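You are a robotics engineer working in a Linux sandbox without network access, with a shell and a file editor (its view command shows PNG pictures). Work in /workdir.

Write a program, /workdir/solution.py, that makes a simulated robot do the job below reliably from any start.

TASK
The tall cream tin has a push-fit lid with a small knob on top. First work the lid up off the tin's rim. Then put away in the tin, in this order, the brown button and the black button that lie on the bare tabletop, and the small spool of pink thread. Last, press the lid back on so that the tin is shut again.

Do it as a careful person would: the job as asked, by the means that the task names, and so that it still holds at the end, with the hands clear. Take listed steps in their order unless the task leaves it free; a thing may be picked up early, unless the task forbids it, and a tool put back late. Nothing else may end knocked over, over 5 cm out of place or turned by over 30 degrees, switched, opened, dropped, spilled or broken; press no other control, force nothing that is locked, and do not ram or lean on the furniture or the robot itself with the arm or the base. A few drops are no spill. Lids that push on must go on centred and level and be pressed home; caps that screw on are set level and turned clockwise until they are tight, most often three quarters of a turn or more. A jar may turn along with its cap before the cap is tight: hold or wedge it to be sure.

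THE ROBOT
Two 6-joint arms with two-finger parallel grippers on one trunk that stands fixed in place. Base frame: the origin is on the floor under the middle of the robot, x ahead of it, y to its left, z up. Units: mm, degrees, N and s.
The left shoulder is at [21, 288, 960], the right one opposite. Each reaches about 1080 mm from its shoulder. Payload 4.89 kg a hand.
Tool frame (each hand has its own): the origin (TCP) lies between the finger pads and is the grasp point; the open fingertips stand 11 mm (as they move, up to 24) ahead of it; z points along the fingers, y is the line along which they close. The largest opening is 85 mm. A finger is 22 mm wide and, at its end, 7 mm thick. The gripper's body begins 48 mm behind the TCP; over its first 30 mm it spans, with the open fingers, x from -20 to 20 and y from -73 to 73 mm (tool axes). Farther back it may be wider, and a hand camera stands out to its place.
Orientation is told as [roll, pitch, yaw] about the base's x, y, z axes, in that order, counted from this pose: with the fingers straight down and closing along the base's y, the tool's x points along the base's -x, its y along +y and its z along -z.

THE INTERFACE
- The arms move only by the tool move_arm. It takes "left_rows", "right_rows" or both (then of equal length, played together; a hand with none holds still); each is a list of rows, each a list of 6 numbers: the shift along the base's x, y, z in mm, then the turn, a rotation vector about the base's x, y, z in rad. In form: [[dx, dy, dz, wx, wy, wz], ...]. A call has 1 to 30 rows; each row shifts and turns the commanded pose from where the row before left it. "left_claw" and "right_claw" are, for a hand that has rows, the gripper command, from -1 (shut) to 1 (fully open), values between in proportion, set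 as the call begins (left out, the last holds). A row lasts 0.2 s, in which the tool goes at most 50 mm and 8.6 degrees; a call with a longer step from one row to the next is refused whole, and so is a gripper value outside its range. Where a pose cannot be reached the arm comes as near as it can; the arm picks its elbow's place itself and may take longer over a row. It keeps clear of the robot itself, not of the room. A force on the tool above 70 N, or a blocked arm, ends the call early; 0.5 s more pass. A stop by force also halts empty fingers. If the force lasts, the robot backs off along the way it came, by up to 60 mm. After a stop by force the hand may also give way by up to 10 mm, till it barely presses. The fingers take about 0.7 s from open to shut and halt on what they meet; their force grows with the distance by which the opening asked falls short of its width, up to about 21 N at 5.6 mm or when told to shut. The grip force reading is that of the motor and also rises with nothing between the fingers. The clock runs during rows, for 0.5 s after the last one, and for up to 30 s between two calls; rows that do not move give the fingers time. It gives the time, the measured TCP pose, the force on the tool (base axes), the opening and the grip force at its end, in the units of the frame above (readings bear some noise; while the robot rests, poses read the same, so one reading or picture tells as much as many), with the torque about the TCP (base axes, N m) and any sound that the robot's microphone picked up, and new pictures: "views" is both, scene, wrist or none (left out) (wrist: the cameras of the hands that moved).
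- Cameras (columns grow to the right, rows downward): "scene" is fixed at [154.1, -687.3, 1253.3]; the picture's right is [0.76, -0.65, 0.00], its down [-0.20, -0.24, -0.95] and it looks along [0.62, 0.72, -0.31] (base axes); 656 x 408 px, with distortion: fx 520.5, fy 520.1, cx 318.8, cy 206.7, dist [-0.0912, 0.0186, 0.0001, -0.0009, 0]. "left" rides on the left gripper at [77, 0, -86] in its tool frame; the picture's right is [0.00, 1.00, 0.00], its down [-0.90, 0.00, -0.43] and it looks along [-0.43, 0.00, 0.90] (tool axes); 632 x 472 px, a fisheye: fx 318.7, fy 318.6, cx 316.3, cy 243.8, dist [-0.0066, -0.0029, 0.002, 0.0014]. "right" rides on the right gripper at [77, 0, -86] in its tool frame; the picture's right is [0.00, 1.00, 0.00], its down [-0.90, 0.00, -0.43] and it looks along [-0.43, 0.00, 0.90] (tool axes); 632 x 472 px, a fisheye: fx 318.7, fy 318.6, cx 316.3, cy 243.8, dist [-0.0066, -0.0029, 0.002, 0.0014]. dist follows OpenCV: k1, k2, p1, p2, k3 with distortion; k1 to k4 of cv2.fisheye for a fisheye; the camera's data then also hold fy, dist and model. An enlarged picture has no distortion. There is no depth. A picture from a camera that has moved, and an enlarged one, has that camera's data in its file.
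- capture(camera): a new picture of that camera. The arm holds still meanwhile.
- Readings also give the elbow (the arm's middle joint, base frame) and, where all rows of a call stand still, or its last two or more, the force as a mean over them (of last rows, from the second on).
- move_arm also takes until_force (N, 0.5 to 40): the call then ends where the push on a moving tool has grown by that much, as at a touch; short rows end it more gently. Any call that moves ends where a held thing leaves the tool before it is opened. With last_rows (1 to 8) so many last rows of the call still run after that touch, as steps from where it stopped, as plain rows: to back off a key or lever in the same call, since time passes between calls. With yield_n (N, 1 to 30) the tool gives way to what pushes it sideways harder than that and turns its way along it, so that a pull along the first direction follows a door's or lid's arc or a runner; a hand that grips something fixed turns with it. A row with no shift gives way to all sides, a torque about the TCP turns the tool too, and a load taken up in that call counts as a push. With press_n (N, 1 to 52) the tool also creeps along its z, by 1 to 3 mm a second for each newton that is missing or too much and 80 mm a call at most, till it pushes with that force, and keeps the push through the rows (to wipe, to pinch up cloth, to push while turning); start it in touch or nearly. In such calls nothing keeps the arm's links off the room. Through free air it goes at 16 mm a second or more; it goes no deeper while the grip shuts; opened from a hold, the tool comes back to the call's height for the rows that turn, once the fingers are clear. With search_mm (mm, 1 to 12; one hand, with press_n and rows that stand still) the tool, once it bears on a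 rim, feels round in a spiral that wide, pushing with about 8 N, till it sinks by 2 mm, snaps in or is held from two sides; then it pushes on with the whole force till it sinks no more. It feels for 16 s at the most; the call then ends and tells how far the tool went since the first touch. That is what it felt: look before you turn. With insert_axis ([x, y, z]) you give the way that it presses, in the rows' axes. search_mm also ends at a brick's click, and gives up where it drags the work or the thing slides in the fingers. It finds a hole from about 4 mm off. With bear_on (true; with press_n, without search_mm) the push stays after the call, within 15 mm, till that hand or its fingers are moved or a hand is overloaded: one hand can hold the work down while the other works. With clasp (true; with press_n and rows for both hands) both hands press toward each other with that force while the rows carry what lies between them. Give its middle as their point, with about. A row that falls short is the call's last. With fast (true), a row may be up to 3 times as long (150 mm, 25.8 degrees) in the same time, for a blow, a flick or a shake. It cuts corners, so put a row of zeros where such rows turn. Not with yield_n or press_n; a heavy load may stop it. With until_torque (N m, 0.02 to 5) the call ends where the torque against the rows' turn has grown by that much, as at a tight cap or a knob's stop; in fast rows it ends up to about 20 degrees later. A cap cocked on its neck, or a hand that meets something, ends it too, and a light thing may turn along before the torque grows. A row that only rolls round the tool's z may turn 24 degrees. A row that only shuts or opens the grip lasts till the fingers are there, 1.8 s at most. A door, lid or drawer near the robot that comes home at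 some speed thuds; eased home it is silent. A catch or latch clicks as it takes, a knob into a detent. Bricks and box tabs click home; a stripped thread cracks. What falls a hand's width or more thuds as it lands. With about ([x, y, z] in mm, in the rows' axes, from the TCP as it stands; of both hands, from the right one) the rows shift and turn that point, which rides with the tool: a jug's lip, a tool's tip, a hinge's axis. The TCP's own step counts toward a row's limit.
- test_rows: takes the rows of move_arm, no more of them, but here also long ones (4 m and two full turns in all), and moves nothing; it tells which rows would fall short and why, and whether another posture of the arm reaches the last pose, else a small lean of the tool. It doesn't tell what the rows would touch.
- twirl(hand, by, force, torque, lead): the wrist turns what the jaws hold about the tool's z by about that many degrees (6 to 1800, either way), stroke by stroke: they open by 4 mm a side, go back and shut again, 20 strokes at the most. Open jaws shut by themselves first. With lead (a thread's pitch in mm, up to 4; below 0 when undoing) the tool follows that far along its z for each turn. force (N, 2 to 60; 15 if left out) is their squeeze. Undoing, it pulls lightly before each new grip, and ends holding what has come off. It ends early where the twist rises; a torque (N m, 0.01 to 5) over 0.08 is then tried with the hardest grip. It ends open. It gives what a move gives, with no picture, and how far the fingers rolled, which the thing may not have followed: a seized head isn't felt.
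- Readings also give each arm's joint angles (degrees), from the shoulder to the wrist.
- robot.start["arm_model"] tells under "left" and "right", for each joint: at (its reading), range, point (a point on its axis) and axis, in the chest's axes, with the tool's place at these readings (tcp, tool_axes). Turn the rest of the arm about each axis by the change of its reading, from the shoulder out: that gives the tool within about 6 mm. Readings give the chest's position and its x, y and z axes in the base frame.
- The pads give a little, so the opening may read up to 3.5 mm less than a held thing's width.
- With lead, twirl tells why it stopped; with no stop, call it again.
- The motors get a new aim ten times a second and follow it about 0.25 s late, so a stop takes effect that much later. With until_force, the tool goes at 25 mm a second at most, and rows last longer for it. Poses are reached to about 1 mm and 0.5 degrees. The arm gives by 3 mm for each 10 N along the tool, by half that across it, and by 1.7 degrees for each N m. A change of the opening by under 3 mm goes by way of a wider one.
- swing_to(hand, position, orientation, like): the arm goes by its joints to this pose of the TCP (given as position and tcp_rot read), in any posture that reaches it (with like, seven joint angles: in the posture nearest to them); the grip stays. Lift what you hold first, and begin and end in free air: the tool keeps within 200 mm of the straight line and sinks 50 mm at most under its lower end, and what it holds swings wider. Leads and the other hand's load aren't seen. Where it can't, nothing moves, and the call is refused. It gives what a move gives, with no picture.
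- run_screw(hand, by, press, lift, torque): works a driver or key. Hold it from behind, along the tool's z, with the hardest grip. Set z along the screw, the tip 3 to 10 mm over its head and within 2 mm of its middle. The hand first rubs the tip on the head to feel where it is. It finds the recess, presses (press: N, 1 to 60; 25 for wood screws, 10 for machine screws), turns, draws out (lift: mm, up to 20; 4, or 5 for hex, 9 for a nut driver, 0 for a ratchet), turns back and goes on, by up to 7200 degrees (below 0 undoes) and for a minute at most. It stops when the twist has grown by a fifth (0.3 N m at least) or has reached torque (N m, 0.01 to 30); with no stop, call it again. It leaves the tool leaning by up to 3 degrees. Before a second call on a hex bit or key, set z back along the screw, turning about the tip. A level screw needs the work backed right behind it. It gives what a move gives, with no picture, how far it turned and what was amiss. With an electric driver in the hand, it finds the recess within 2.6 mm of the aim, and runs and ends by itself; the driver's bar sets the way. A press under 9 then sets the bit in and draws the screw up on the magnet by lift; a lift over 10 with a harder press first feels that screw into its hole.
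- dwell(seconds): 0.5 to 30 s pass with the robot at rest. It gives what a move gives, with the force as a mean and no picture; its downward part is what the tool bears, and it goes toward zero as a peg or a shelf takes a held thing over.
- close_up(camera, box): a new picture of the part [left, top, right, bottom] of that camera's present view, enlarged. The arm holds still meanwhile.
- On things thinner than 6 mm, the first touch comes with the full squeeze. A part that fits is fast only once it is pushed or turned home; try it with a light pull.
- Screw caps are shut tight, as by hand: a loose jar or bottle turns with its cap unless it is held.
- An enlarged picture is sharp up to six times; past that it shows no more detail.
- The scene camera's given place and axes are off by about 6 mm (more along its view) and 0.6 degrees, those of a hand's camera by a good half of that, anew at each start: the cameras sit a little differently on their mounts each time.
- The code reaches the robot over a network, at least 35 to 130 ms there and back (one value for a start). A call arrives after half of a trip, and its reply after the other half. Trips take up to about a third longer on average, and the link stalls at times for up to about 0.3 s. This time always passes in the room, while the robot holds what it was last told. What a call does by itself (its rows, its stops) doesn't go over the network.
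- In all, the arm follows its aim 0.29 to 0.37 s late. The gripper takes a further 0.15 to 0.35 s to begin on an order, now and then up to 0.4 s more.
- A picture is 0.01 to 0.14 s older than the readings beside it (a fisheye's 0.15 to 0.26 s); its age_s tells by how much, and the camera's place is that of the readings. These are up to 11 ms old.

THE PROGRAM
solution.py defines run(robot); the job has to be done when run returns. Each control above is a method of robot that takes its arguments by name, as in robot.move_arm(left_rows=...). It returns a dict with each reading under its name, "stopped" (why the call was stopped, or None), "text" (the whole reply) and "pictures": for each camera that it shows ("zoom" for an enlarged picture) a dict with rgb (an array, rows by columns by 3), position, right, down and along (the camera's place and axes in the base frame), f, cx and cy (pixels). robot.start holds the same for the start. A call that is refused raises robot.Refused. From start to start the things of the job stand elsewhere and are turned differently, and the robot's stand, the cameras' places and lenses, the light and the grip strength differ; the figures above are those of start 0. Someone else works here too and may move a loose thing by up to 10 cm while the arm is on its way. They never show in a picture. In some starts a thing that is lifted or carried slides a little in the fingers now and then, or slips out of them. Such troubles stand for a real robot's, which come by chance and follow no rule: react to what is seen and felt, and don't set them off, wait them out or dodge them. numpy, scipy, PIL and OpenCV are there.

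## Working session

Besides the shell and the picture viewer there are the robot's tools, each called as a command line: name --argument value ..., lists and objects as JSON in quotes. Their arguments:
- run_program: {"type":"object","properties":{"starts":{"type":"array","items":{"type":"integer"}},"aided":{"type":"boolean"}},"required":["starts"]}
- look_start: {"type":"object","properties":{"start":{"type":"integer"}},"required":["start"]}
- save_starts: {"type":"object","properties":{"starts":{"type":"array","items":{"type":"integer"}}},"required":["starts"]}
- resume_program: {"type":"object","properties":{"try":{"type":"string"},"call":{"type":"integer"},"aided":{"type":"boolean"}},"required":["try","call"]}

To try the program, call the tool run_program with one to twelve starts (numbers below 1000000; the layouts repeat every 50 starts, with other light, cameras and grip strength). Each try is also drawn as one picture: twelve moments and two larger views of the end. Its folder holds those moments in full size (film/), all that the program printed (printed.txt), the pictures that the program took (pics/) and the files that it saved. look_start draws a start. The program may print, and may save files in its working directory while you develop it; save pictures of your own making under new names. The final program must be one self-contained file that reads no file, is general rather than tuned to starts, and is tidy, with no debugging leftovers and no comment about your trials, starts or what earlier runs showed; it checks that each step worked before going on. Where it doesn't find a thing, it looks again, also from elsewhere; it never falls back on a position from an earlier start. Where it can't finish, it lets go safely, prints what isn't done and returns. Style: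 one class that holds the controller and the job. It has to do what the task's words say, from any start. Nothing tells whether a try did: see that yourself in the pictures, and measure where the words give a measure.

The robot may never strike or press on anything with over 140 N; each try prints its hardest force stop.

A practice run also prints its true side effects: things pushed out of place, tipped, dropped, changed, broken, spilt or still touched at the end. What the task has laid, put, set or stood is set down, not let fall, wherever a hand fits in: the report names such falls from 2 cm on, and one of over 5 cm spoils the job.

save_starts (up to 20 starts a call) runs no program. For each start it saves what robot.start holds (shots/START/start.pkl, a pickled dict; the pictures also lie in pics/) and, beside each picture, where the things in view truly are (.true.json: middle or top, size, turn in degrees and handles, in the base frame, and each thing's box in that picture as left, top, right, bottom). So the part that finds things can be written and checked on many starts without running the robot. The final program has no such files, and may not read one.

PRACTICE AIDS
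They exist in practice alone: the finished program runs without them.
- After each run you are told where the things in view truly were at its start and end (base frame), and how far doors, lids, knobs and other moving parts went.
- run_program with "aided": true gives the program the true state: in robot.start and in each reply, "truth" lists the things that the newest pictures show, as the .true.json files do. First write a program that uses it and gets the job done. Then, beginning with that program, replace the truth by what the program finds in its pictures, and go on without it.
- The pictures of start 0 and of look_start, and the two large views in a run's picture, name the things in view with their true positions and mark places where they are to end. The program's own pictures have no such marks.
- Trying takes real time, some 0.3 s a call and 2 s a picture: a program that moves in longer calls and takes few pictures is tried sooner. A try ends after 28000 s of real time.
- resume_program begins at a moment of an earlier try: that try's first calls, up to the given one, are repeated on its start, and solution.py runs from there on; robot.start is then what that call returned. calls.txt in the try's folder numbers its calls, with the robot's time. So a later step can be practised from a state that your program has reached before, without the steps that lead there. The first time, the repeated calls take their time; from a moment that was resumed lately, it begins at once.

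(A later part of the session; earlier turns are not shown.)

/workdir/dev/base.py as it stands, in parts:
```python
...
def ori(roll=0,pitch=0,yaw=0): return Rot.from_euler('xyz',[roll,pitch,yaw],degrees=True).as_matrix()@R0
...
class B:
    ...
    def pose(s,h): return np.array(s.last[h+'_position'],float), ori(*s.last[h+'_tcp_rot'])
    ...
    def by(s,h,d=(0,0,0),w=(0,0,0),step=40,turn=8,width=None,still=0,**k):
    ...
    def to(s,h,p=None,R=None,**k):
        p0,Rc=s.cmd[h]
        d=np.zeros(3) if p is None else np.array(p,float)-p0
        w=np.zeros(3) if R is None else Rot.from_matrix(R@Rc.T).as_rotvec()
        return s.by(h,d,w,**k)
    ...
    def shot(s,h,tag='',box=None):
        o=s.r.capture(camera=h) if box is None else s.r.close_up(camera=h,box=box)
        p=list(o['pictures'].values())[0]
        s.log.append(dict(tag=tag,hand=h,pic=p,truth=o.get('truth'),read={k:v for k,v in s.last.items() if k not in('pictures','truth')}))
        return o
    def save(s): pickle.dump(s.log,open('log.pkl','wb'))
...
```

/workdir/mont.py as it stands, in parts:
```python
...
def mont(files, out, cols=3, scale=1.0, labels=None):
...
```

```bash
cd /workdir; python3 - <<'E'
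import cv2,sys
sys.path.insert(0,'.'); from mont import mont
fs=['runs/010_start8/pics/035_right.png','runs/010_start8/pics/019_right.png','runs/004_start0/pics/069_left.png','runs/010_start8/pics/021_right.png']
ims=[]
for f in fs:
    im=cv2.imread(f)[260:420,130:500]
    im=(255*(im/255.)**.6).astype('uint8')
    ims.append(cv2.resize(im,None,fx=2.6,fy=2.6,interpolation=cv2.INTER_CUBIC))
mont(ims,'view/a.jpg',2)
E
```

```text
(no output)
```

View /workdir/view/a.jpg

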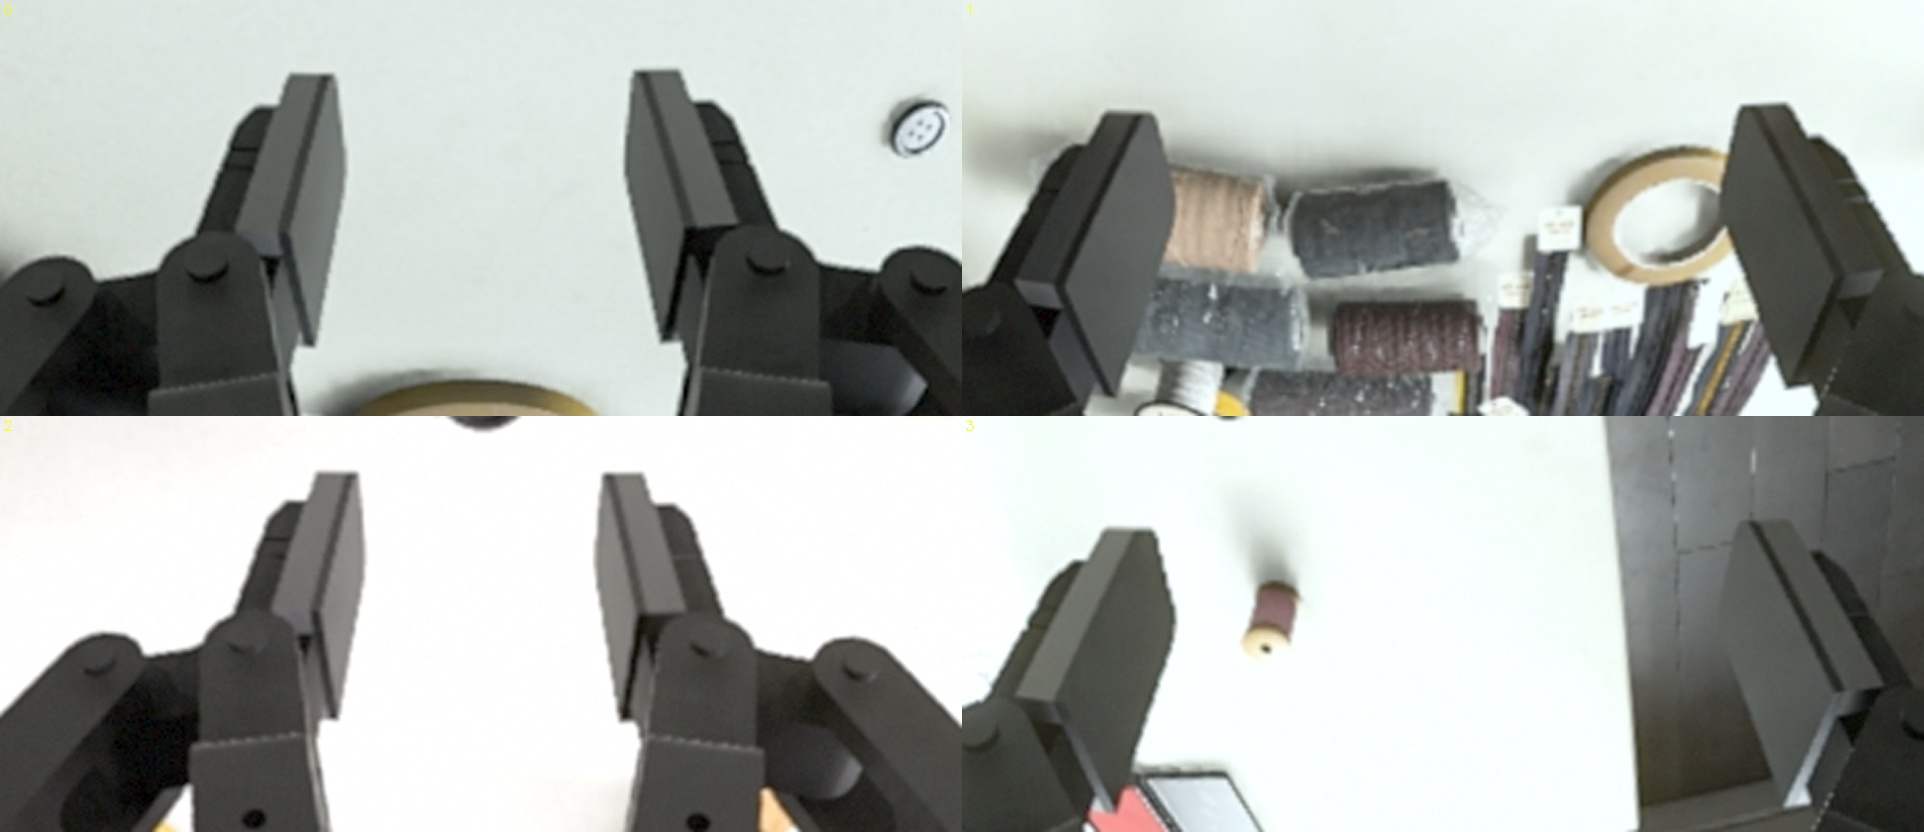

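```bash
cd /workdir; cat > dev/vis.py <<'E'
import pickle,numpy as np,sys,cv2,glob,time,itertools
from scipy.spatial.transform import Rotation as Rot
from scipy.optimize import least_squares
np.set_printoptions(precision=2,suppress=True,linewidth=200)
DOWN=np.diag([-1.,1,-1])
EYE=np.array([76.5,0,-86.5]); EAX=Rot.from_euler('xyz',[-25.5,0,90],degrees=True).as_matrix()
def tool(e):
    h=e['hand']; return np.array(e['read'][h+'_position']),Rot.from_euler('xyz',e['read'][h+'_tcp_rot'],degrees=True).as_matrix()@DOWN
def pix(p,c):
    r=np.hypot(c[...,0],c[...,1])+1e-9; t=np.arctan2(r,c[...,2]); k=p['dist']; t2=t*t
    s=t*(1+t2*(k[0]+t2*(k[1]+t2*(k[2]+t2*k[3]))))/r
    return np.stack([p['f']*s*c[...,0]+p['cx'],p['fy']*s*c[...,1]+p['cy']],-1)
def sample(img,uv):
    sh=uv.shape[:-1]; m=uv.reshape(-1,sh[-1],2).astype(np.float32)
    return cv2.remap(img,m,None,cv2.INTER_LINEAR,borderValue=0).reshape(sh+img.shape[2:])
def tip(w): return -31.4+np.sqrt(56**2-(w/2-4.9)**2)*0.985
def tipf(w): return np.interp(w,[0,20,30,40,50,60,70,85],[23.7,23.5,23.0,22.3,20.9,18.9,16.3,11])
def finger_edges(w,g=(0,0,0,0)):
    t=tipf(w); y=w/2; P=[];N=[]
    for s in(-1,1):
        for a in(2,3.2,4.4,5.5): P.append([11+g[0],s*(y+a),t]);N.append([1,0,1])
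        for a in(-5,-2,1,4): P.append([a,s*(y+g[1]),t]);N.append([0,-s,0])
        for a in(10,16,22,28): P.append([-11,s*(y+g[2]),t-a]);N.append([0,-s,0])
        for a in(2,4,6): P.append([11,s*(y+7+g[3]),t-a]);N.append([0,s,0])
    return np.array(P,float),np.array(N,float)
def calib(es,g=(0,0,0,0),verbose=False):
    G=[cv2.cvtColor(e['pic']['rgb'],cv2.COLOR_RGB2GRAY).astype(np.float32) for e in es]
    M=[finger_edges(e['read'][e['hand']+'_width'],g) for e in es]
    def uv(k,P,x): return pix(es[k]['pic'],(P-EYE-x[...,None,:3])@(EAX@Rot.from_rotvec([0,0,x.flat[3] if x.ndim==1 else 0],degrees=True).as_matrix()))
    a=np.arange(-12,12.1,1.); X=np.stack(np.meshgrid(a,a,a),-1).reshape(-1,3)
    sc=sum((sample(G[k],uv(k,P+.8*N,X))-sample(G[k],uv(k,P-.8*N,X))).mean(1) for k,(P,N) in enumerate(M))/len(M)
    x=np.r_[X[sc.argmax()],0]; 
    for reach in(5,2.5):
        obs=[]
        for k,(P,N) in enumerate(M):
            u=uv(k,P,x); n=uv(k,P+.1*N,x)-u; n/=np.linalg.norm(n,axis=1)[:,None]
            s=np.arange(-reach,reach+.01,.25); pr=sample(G[k],u[:,None]+s[None,:,None]*n[:,None])
            d=np.maximum(np.diff(pr,axis=1),0)**2; off=(d*(s[1:]-.125)).sum(1)/(d.sum(1)+1e-6); ok=pr[:,-1]-pr[:,0]>50
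            obs.append((u+off[:,None]*n,n,ok))
        f=lambda x:np.concatenate([(((uv(k,M[k][0],x)-o)*n).sum(1))*ok for k,(o,n,ok) in enumerate(obs)])
        x=least_squares(f,x,loss='cauchy',f_scale=.5).x
    return x,sc.max(),f(x)
if __name__=='__main__':
  R=[]
  for f in sorted(glob.glob('runs/010_*/log.pkl')):
    L=pickle.load(open(f,'rb'))['log']
    for h in('left','right'):
        for e in [e for e in L if e['hand']==h]:
            x,sc,r=calib([e])
            if sc>110:
                print(f[9:15],h[0],e['tag'][:10].ljust(10),e['read'][h+'_width'],x,round(sc),np.median(abs(r)).round(2))
                R.append(r)
  print(np.median(R,0).reshape(2,-1))
E
time python3 dev/vis.py
```

```text
start1 l s1         85.1 [-0.62  1.56  4.46  0.25] 136 0.09
start1 l button860  45.2 [-0.45  1.38  3.91  0.08] 118 0.37
start1 l button985  45.2 [-0.25  1.36  3.69  0.07] 147 0.23
start1 l button860  45.2 [-0.45  1.36  3.96  0.05] 139 0.17
start1 l thread spo 45.2 [-0.35  1.39  3.8   0.04] 141 0.24
start1 r s1         85.1 [-0.5   0.33 -0.51 -0.02] 140 0.29
start3 l s1         85.1 [-0.67 -1.06 -0.91  0.11] 143 0.25
start3 l button985  45.4 [-0.04 -1.16 -2.3   0.2 ] 113 0.05
start3 l button860  45.4 [ 0.02 -1.13 -2.35  0.1 ] 148 0.16
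start3 l thread spo 45.4 [ 0.09 -1.08 -2.51  0.14] 149 0.11
start3 l thread spo 45.4 [-0.24 -1.5  -2.97 -0.9 ] 121 0.13
start3 r s1         85.2 [-1.49  1.55  9.66 -0.17] 119 0.2
start3 r button860  45.2 [-1.74  1.01  9.58 -0.29] 123 0.37
start4 l button985  45.6 [ 2.65  0.57 -4.37  0.07] 124 0.41
start4 l button860  45.6 [ 2.62  0.56 -4.32  0.04] 110 0.36
start4 l button985  45.6 [ 2.65  0.56 -4.36  0.07] 125 0.37
start4 l button860  45.6 [ 2.63  0.58 -4.35  0.06] 118 0.35
start4 l thread spo 45.6 [ 2.75  0.55 -4.45 -0.03] 147 0.34
start4 l thread spo 45.6 [ 2.69  0.56 -4.34  0.06] 133 0.42
start4 r s0         85.3 [ 4.75  1.5  -3.4  -0.01] 119 0.14
start4 r button tin 45.3 [ 4.71  1.02 -3.35  0.14] 120 0.24
start6 l s1         84.9 [0.33 1.17 4.17 0.31] 143 0.16
start6 l button985  44.9 [ 0.35  1.16  3.7  -0.03] 127 0.25
start6 l thread spo 44.9 [0.66 1.17 3.45 0.19] 169 0.2
start6 l thread spo 44.9 [0.66 1.17 3.43 0.21] 141 0.22
start6 r s3         85.2 [ 0.04  0.24 -0.59 -0.81] 120 0.1
start7 l s1         85.2 [-1.81  5.37  2.4   0.14] 122 0.05
start7 l button985  45.3 [-1.94  4.86  2.15 -0.02] 156 0.29
start7 l button860  45.3 [-1.96  4.84  2.2  -0.05] 128 0.35
start7 l thread spo 45.3 [-1.76  4.86  1.88 -0.05] 188 0.14
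start7 l thread spo 45.3 [-1.79  4.85  1.92 -0.04] 177 0.25
start7 r button tin 45.5 [ 6.47  0.71 -4.8   0.14] 143 0.13
start7 r button985  45.5 [ 6.43  0.9  -4.5   0.39] 128 0.17
start7 r button860  45.5 [ 6.43  0.78 -4.61  0.33] 118 0.15
start8 l s1         85.2 [-1.54 -0.43  3.49  0.12] 133 0.08
start8 l thread spo 45.3 [-2.01 -1.04  3.5   0.04] 141 0.28
start8 r button tin 44.9 [2.25 0.39 5.32 0.56] 155 0.22
start8 r button985  44.9 [2.23 0.43 5.41 0.7 ] 161 0.27
start8 r button860  44.9 [2.11 0.44 5.56 0.62] 146 0.42
start8 r button985  44.9 [ 2.06 -0.19  6.56 -0.44] 126 0.14
start8 r button860  44.9 [2.16 0.45 5.51 0.58] 160 0.28
[[ 0.07  0.01  0.01  0.01 -0.49 -0.58 -0.67 -0.59  0.78  0.69  0.55  0.41  0.02  0.02  0.06]
 [ 0.05 -0.01 -0.02 -0.02 -0.31 -0.61 -0.57 -0.63  0.89  1.21  1.23  1.13  0.04 -0.05 -0.11]]
real	0m7.690s
user	0m6.493s
sys	0m1.620s
```

```bash
cd /workdir; cat > dev/t1.py <<'E'
import sys; sys.path[:0]=['dev','.']
from vis import *; from mont import mont
ims=[]
for r in ['010_start3','010_start7','010_start4']:
    L=pickle.load(open(f'runs/{r}/log.pkl','rb'))['log']
    xs,ys=np.meshgrid(np.arange(600,1300,2.),np.arange(-750,600,2.),indexing='ij')
    P=np.stack([xs,ys,xs*0+760],-1)
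    for e in L:
        if e['tag'] in('s1',) or (e['tag']=='s3' and e['hand']=='right'):
            t,R=tool(e); uv=pix(e['pic'],(P-t-R@EYE)@(R@EAX))
            ims.append(sample(e['pic']['rgb'],uv)[...,::-1])
mont(ims,'view/a.jpg',3,0.95)
E
python3 dev/t1.py
```

```text
(no output)
```

View /workdir/view/a.jpg

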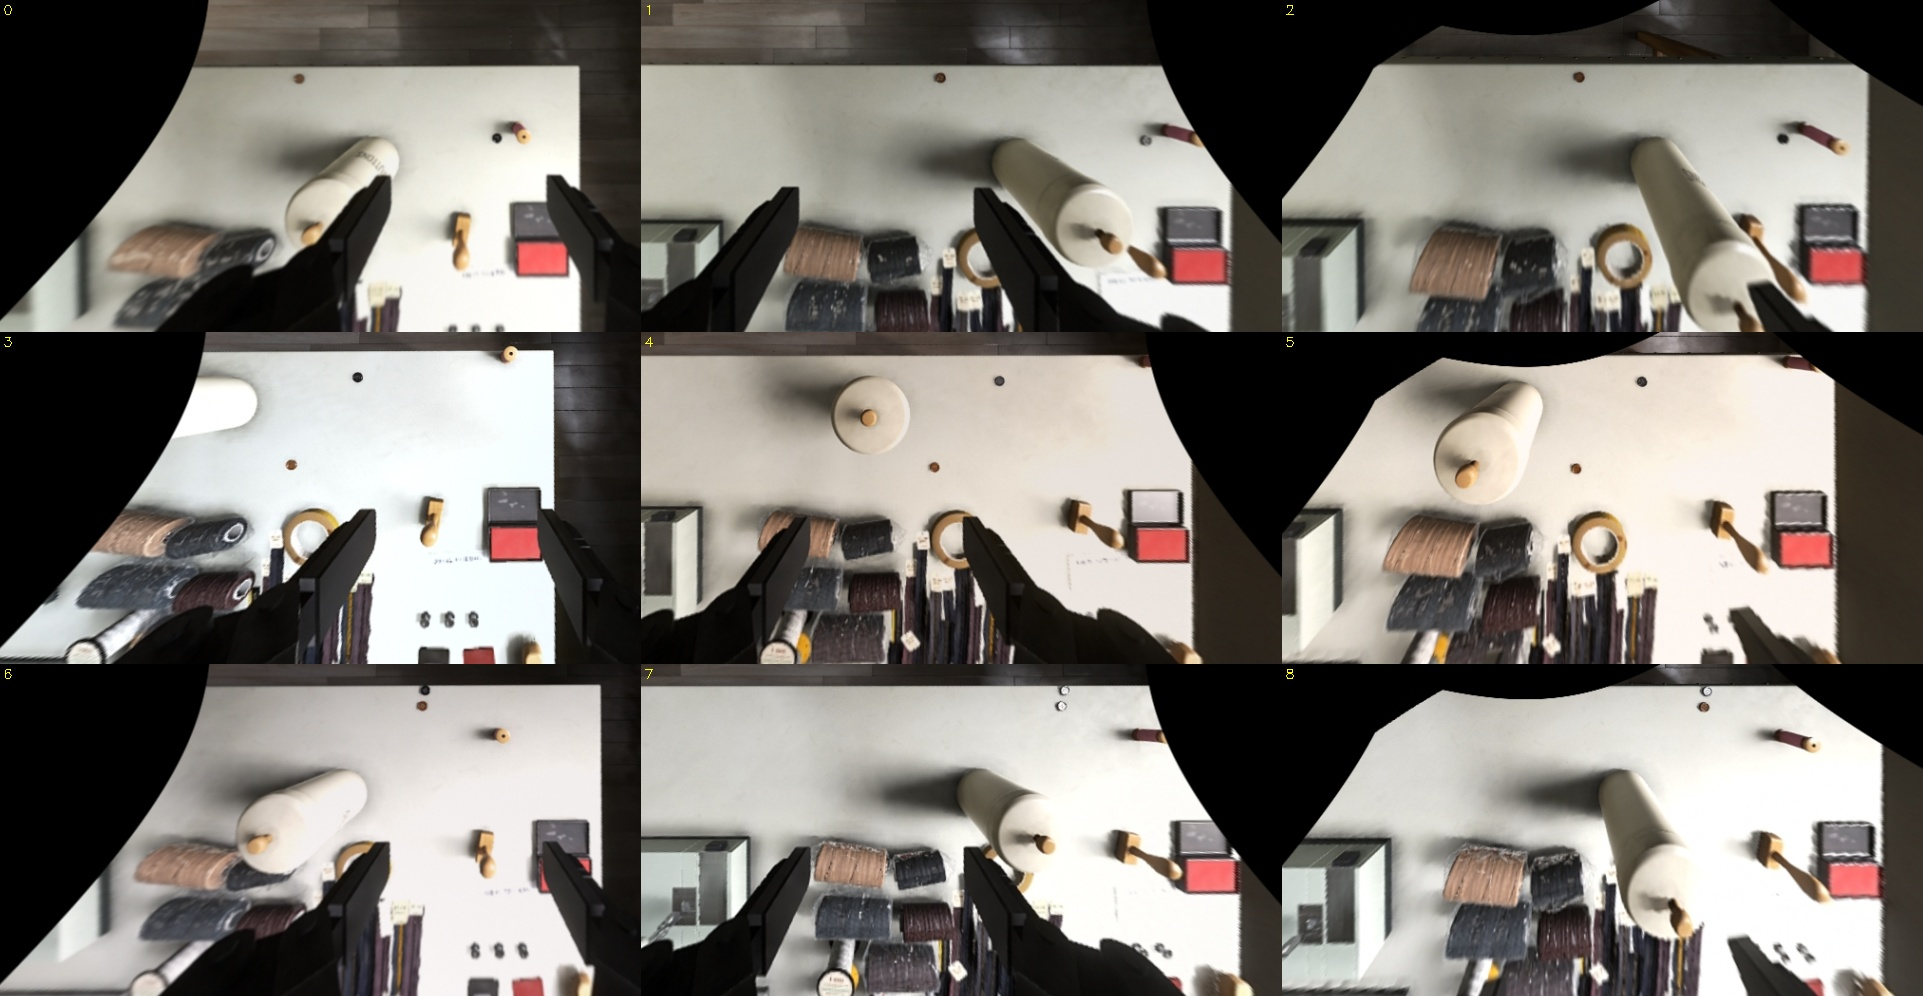

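```bash
cd /workdir; cat > dev/e7.py <<'E'
def run(robot):
    b=B(robot); h='right'
    x,y=robot.start['truth'][0]['centre'][:2]
    def err(tag): print(tag,(b.pose(h)[0]-b.cmd[h][0]).round(1),b.last[h+'_tcp_rot'],b.last['time_s'])
    b.to(h,[480,-420,1130],step=45)
    b.to(h,[750,-390,985],step=45,still=2); err('fast')
    b.by(h,still=10); err('wait')
    for d in [(2,0,0),(2,0,0),(-2,0,0),(-2,0,0),(0,2,0),(0,2,0),(0,-2,0),(0,-2,0),(0,0,-2),(0,0,2)]:
        b.by(h,d,still=1); err(str(d))
    for step in (45,20,8):
        for d in [(0,150,0),(-100,0,60),(100,-150,0),(0,0,-60)]:
            b.by(h,d,step=step,still=1); err(f'{step} {d}')
    for k in range(4):
        goal=np.array([800,-200,980.])+np.random.RandomState(k).uniform(-60,60,3)*[1,2,.2]
        b.to(h,goal,step=45,still=1)
        for i in range(4):
            e=goal-b.pose(h)[0]; print('   e',e.round(1),end=''); b.by(h,e,still=0)
        print('   e',(goal-b.pose(h)[0]).round(1))
    b.to(h,[x-160,y,1020],ori(0,-65,0)); b.to(h,[x-130,y,930],still=3); b.shot(h,'side'); b.shot(h,'side',[226,200,406,290]); b.by(h,[-50,0,100])
    b.save()
E
cat dev/base.py dev/e7.py > solution.py
```

```text
(no output)
```

run_program --starts '[8,1]' --aided true

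```text
start 8: the program ran to its end; ended at 76 s after 50 calls; force stops 0; side effects: none; picture: runs/011_start8/film.png
truly, at the start (base frame, mm): button tin middle [752.0, -392.0, 827.0], turned -99.0 degrees; button middle [854.0, -155.0, 762.0], turned -93.0 degrees; button middle [876.0, -4.0, 762.0], turned -9.0 degrees; thread spool middle [888.0, 125.0, 781.0], turned 20.0 degrees; lid middle [752.0, -392.0, 903.0], turned -99.0 degrees
truly, at the end (base frame, mm): button tin middle [752.0, -392.0, 827.0], turned -99.0 degrees; button middle [854.0, -155.0, 762.0], turned -93.0 degrees; button middle [876.0, -4.0, 762.0], turned -9.0 degrees; thread spool middle [888.0, 125.0, 781.0], turned 20.0 degrees; lid middle [752.0, -392.0, 903.0], turned -99.0 degrees
truly, parts that move: presser lever turns from 0 (shut) to 70 (open) degrees: -0 at the start, -0 to -0 on the way, -0 at the end; thread tension nut turns from -150 (shut) to 150 (open) degrees: 0 at the start, 0 to 0 on the way, 0 at the end; bobbin cover slides from 0 (shut) to 68 (open) mm: 0 at the start, 0 to 0 on the way, 0 at the end; zip tape turns from 0 (shut) to 100 (open) degrees: 0.3 at the start, 0.3 to 0.3 on the way, 0.3 at the end; zip tape turns from 0 (shut) to 100 (open) degrees: 0.3 at the start, 0.3 to 0.3 on the way, 0.3 at the end; zip tape turns from 0 (shut) to 100 (open) degrees: 0.2 at the start, 0.2 to 0.2 on the way, 0.2 at the end; zip tape turns from 0 (shut) to 100 (open) degrees: 0 at the start, 0 to 0 on the way, 0 at the end; zip tape turns from 0 (shut) to 100 (open) degrees: 0.1 at the start, 0.1 to 0.1 on the way, 0.1 at the end
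fast [ 2.5  3.1 -0.5] [0.0, 0.0, 0.0] 3.8
wait [ 2.4  3.1 -0.2] [0.0, 0.0, 0.0] 6.7
(2, 0, 0) [ 2.6  1.9 -0.1] [0.0, 0.0, 0.0] 7.8
(2, 0, 0) [ 1.3  1.2 -0.3] [0.0, 0.0, 0.0] 8.9
(-2, 0, 0) [ 2.1  0.9 -0.6] [0.0, 0.0, 0.0] 9.9
(-2, 0, 0) [ 1.3  0.2 -0.1] [0.0, 0.0, 0.0] 11.0
(0, 2, 0) [ 0.9 -0.1 -0.4] [0.0, 0.0, 0.0] 12.1
(0, 2, 0) [ 0.6  0.3 -0.2] [0.0, 0.0, 0.0] 13.2
(0, -2, 0) [ 0.   1.5 -0.1] [0.0, 0.0, 0.0] 14.3
(0, -2, 0) [-0.1  1.1  0.2] [0.0, 0.0, 0.0] 15.4
(0, 0, -2) [ 0.7  0.6 -0.2] [0.0, 0.0, 0.0] 16.5
(0, 0, 2) [0.2 0.9 0.4] [0.0, -0.1, 0.0] 17.6
45 (0, 150, 0) [-1.5  1.2  0.8] [0.0, 0.0, 0.0] 19.2
45 (-100, 0, 60) [0.8 1.4 3.2] [0.0, -0.1, 0.0] 20.7
45 (100, -150, 0) [-0.9  0.8 -0.2] [0.1, 0.0, 0.0] 22.6
45 (0, 0, -60) [-1.   2.6  2.1] [0.0, 0.0, 0.0] 23.9
20 (0, 150, 0) [3.2 0.2 2. ] [0.0, -0.1, 0.0] 26.4
20 (-100, 0, 60) [ 0.3  2.1 -1.1] [0.0, -0.1, 0.0] 28.5
20 (100, -150, 0) [ 0.8 -0.9  0.3] [0.1, 0.0, 0.0] 31.4
20 (0, 0, -60) [ 0.5 -0.2  0.3] [0.0, 0.0, 0.0] 32.8
8 (0, 150, 0) [0.3 1.1 0.9] [0.0, 0.0, 0.0] 37.5
8 (-100, 0, 60) [0.5 0.5 0.9] [0.0, -0.1, 0.0] 41.4
8 (100, -150, 0) [-0.3  1.8  0. ] [0.0, 0.0, 0.0] 46.9
8 (0, 0, -60) [-1.8  1.1  0. ] [0.0, 0.0, 0.0] 49.4
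   e [ 0.6 -3.2 -0.3]   e [1.2 0.  0.9]   e [-0.8  1.  -0.6]   e [-0.   0.4 -0.7]   e [ 1.  -0.3  0.4]
   e [ 2.5 -1.1 -1.7]   e [-1.  -0.1 -0.1]   e [-1.  -0.   0.1]   e [1.3 0.1 0.4]   e [-0.3 -0.4  0.4]
   e [0.6 1.2 0.1]   e [ 0.3 -1.3  0.1]   e [-0.2  0.3  0.2]   e [ 0.9 -0.5 -0.9]   e [-0.1  0.  -0.8]
   e [ 0.1  0.3 -1. ]   e [ 1.1 -0.1 -0. ]   e [ 0.2  0.5 -0.2]   e [ 0.5 -0.9  1. ]   e [-0.4 -0.2  0.2]

start 1: the program ran to its end; ended at 82 s after 50 calls; force stops 0; side effects: none; picture: runs/011_start1/film.png
truly, at the start (base frame, mm): button tin middle [911.0, -169.0, 827.0], turned 36.0 degrees; button middle [778.0, 42.0, 762.0], turned 36.0 degrees; button middle [948.0, 215.0, 762.0], turned 98.0 degrees; thread spool middle [912.0, 63.0, 781.0], turned 9.0 degrees; lid middle [911.0, -169.0, 903.0], turned 36.0 degrees
truly, at the end (base frame, mm): button tin middle [911.0, -169.0, 827.0], turned 36.0 degrees; button middle [778.0, 42.0, 762.0], turned 36.0 degrees; button middle [948.0, 215.0, 762.0], turned 98.0 degrees; thread spool middle [912.0, 63.0, 781.0], turned 9.0 degrees; lid middle [911.0, -169.0, 903.0], turned 36.0 degrees
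truly, parts that move: presser lever turns from 0 (shut) to 70 (open) degrees: -0 at the start, -0 to -0 on the way, -0 at the end; thread tension nut turns from -150 (shut) to 150 (open) degrees: 0 at the start, 0 to 0 on the way, 0 at the end; zip tape turns from 0 (shut) to 100 (open) degrees: 0.3 at the start, 0.3 to 0.3 on the way, 0.3 at the end
fast [-2.4  1.1  0.6] [0.0, 0.0, 0.0] 4.6
wait [-2.5  1.   0.7] [0.0, 0.0, 0.0] 7.6
(2, 0, 0) [-0.9  0.3 -0.4] [0.0, 0.0, 0.0] 8.7
(2, 0, 0) [-1.   0.9  0.5] [0.0, 0.0, 0.0] 9.9
(-2, 0, 0) [-0.5 -0.6  0.6] [0.0, 0.0, 0.0] 11.0
(-2, 0, 0) [-0.2 -0.4  0.5] [0.0, 0.0, 0.0] 12.2
(0, 2, 0) [-0.7 -0.2 -0.7] [0.0, 0.0, 0.0] 13.3
(0, 2, 0) [-0.8 -1.1  0.6] [0.0, 0.0, 0.0] 14.5
(0, -2, 0) [ 0.   0.4 -0.5] [0.0, 0.0, 0.0] 15.6
(0, -2, 0) [-0.1 -0.5  0.6] [0.0, 0.0, 0.0] 16.8
(0, 0, -2) [-0.2 -0.5  0.5] [0.0, 0.0, 0.0] 18.0
(0, 0, 2) [-0.2 -0.3 -0.5] [0.0, 0.0, 0.0] 19.1
45 (0, 150, 0) [ 0.9 -0.3 -2.6] [0.0, 0.0, 0.0] 20.9
45 (-100, 0, 60) [-0.7  1.  -1.6] [0.0, -0.1, 0.0] 22.4
45 (100, -150, 0) [ 1.7 -4.1 -0.9] [0.0, 0.0, 0.0] 24.4
45 (0, 0, -60) [ 2.2 -2.4 -1.6] [0.0, 0.0, 0.0] 25.7
20 (0, 150, 0) [ 0.7  1.6 -2.5] [0.0, 0.0, 0.0] 28.3
20 (-100, 0, 60) [1.  1.9 1.7] [0.0, 0.0, 0.0] 30.4
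20 (100, -150, 0) [-0.8  0.3  0.3] [0.0, 0.0, 0.0] 33.4
20 (0, 0, -60) [ 0.7 -0.6  0.7] [0.0, 0.0, 0.0] 35.0
8 (0, 150, 0) [ 0.   0.7 -0.7] [0.0, 0.0, 0.0] 39.7
8 (-100, 0, 60) [0.1 0.1 0.1] [0.0, 0.0, 0.0] 43.7
8 (100, -150, 0) [-3.2  0.7  1.3] [0.0, 0.0, 0.0] 49.2
8 (0, 0, -60) [-0.1  0.4  1.6] [0.0, 0.0, 0.0] 51.8
   e [ 1.4 -1.  -1.7]   e [ 0.2  0.1 -0. ]   e [-0.  -1.   1.1]   e [0.1 0.8 0.1]   e [-0.  -0.7 -0.2]
   e [ 1.9 -0.7 -0.8]   e [-1.  -0.9 -0.1]   e [0.5 0.5 0.3]   e [-0.5 -0.2  0.1]   e [0.5 0.4 0.2]
   e [ 0.7 -2.5  1.1]   e [-0.3 -0.6 -1.1]   e [-0.7  0.2 -0. ]   e [ 1.5  0.8 -1. ]   e [-0.5  0.   1.1]
   e [ 0.2 -1.9  1.6]   e [ 0.2  1.2 -0.5]   e [ 1.1 -1.  -0.5]   e [ 0.1 -0.   0.1]   e [-0.6  0.6 -0.7]
```

```bash
cd /workdir && ls && cat dev/base.py && cat dev/collect.py
```

```text
dev
mont.py
pics
runs
shots
solution.py
start0
tools_list.py
view
import numpy as np, cv2, pickle
from scipy.spatial.transform import Rotation as Rot
R0=np.diag([-1.,1,-1])
def ori(roll=0,pitch=0,yaw=0): return Rot.from_euler('xyz',[roll,pitch,yaw],degrees=True).as_matrix()@R0
def claw(w): return float(np.clip(w/42.5-1,-1,1))
class B:
    def __init__(s,robot):
        s.r=robot; s.last=robot.start
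        s.cmd={h:s.pose(h) for h in ('left','right')}
        s.log=[]
    def note(s,o):
        if 'left_position' in o: s.last=o
        return o
    def pose(s,h): return np.array(s.last[h+'_position'],float), ori(*s.last[h+'_tcp_rot'])
    def show(s,h,tag=''):
        o=s.last
        print(tag,'t',o['time_s'],h[0],o[h+'_position'],o[h+'_tcp_rot'],'F',o.get(h+'_mean force',o[h+'_force']),'T',o[h+'_torque'],'w',o[h+'_width'],(o['stopped'] or '')[:60], o.get('heard',''))
    def rows(s,d,w,step=40,turn=8):
        n=max(1,int(np.ceil(max(np.linalg.norm(d)/step,np.degrees(np.linalg.norm(w))/turn))))
        return [list(map(float,np.r_[d,w]/n))]*n
    def by(s,h,d=(0,0,0),w=(0,0,0),step=40,turn=8,width=None,still=0,**k):
        d=np.array(d,float); w=np.array(w,float)
        rows=s.rows(d,w,step,turn)+[[0.]*6]*still
        while rows:
            a={h+'_rows':rows[:30]}; rows=rows[30:]
            if width is not None: a[h+'_claw']=claw(width)
            o=s.note(s.r.move_arm(**a,**k))
            if o['stopped']: break
        p,R=s.cmd[h]
        if o['stopped']:
            u=d/max(np.linalg.norm(d),1e-9)
            s.cmd[h]=(p+u*((s.pose(h)[0]-p)@u),R) if not w.any() else s.pose(h)
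        else: s.cmd[h]=(p+d,Rot.from_rotvec(w).as_matrix()@R)
        return o
    def to(s,h,p=None,R=None,**k):
        p0,Rc=s.cmd[h]
        d=np.zeros(3) if p is None else np.array(p,float)-p0
        w=np.zeros(3) if R is None else Rot.from_matrix(R@Rc.T).as_rotvec()
        return s.by(h,d,w,**k)
    def grip(s,h,width,n=4): return s.by(h,width=width,still=n)
    def shot(s,h,tag='',box=None):
        o=s.r.capture(camera=h) if box is None else s.r.close_up(camera=h,box=box)
        p=list(o['pictures'].values())[0]
        s.log.append(dict(tag=tag,hand=h,pic=p,truth=o.get('truth'),read={k:v for k,v in s.last.items() if k not in('pictures','truth')}))
        return o
    def save(s): pickle.dump(s.log,open('log.pkl','wb'))
    def tr(s,o,names=('button tin','lid','button','thread spool')):
        print('   truth',[(t['name'],t['centre'],t['tilt']) for t in o['truth'] if t['name'] in names])
import numpy as np, cv2, pickle
from scipy.spatial.transform import Rotation as Rot
DOWN=np.diag([-1.,1,-1])
def axes(q):
    return (Rot.from_rotvec([q[5],-q[4],0],degrees=True)*Rot.from_euler('z',q[3],degrees=True)).as_matrix()@DOWN
def pose(p,yaw=0,tilt=0): return np.r_[p,yaw,tilt*np.cos(np.radians(yaw)),tilt*np.sin(np.radians(yaw))]
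BASE={'left':np.array([60,420.]),'right':np.array([60,-420.])}
def stretch(h,q):
    z=axes(q)[:,2]; w=q[:3]-242*z; d=w[:2]-BASE[h]; s=1 if h=='left' else -1
    a=np.arctan2(d[1],d[0])+s*np.arcsin(134/np.linalg.norm(d))
    n=np.array([-np.sin(a),np.cos(a),0]); u=np.cross(z,n); u/=np.linalg.norm(u)
    w1=w-100*u+s*134*n
    return np.linalg.norm(w1-np.r_[BASE[h],960])
class C:
    def __init__(s,r):
        s.r=r; s.last=r.start; s.log=[]
        s.cmd={h:pose(r.start[h+'_position']) for h in BASE}
    def move(s,h,q,width=None,still=2):
        a=s.cmd[h]; n=int(np.ceil(max(np.linalg.norm(q[:3]-a[:3])/45,(abs(q[3]-a[3])+np.linalg.norm(q[4:]-a[4:]))/8,1)))
        P=np.linspace(a,q,n+1)
        rows=[[*map(float,P[i+1,:3]-P[i,:3]),*map(float,Rot.from_matrix(axes(P[i+1])@axes(P[i]).T).as_rotvec())] for i in range(n)]+[[0.]*6]*still
        while rows:
            k={h+'_rows':rows[:30]}; rows=rows[30:]
            if width is not None: k[h+'_claw']=width/42.5-1
            s.last=s.r.move_arm(**k)
        s.cmd[h]=q.copy()
        e=np.linalg.norm(np.array(s.last[h+'_position'])-q[:3])
        if e>2 or s.last['stopped']: print('ERR',h,q.round(),e,s.last['stopped'],stretch(h,q))
    def shot(s,h,tag):
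        o=s.r.capture(camera=h)
        s.log.append(dict(tag=tag,hand=h,pic=o['pictures'][h],truth=o.get('truth'),read={k:v for k,v in s.last.items() if k not in('pictures','truth')}))
        for t in o['truth']:
            if t['name'] in('button','thread spool','button tin'): s.T.setdefault(t['name'],[]).append(t['centre'])
def run(robot):
    c=C(robot); c.T={}
    home={h:pose([480,s*420,1130]) for h,s in(('left',1),('right',-1))}
    for h in home: c.move(h,home[h],still=0)
    for h,s in(('left',1),('right',-1)):
        for k,q in enumerate([pose([700,s*340,1040],s*55,0),pose([790,s*230,1060],0,0),pose([750,s*90,1040],-s*80,0),pose([720,s*130,1030],-s*10,28)]):
            c.move(h,q); c.shot(h,f's{k}')
        c.move(h,home[h],still=0)
    T=robot.start['truth']
    for t in T[:4]:
        p=np.array(t['centre']); h=min(BASE,key=lambda h:np.linalg.norm(p[:2]-BASE[h]))
        tin=t['name']=='button tin'
        yaw=np.degrees(np.arctan2(*(p[:2]-BASE[h])[::-1]))
        for z in ([985] if tin else [985,860]):
            if z<900 and np.linalg.norm(p[:2]-np.array(T[0]['centre'][:2]))<170: continue
            for tilt in range(0,40,2):
                q=pose([p[0],p[1],985],yaw,tilt)
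                if stretch(h,q)<803: break
            q[2]=z
            c.move(h,q,width=45); c.shot(h,t['name']+str(z))
        q[2]=985; c.move(h,q,still=0); c.move(h,home[h],still=0)
    pickle.dump(dict(log=c.log,truth=T),open('log.pkl','wb'))
```

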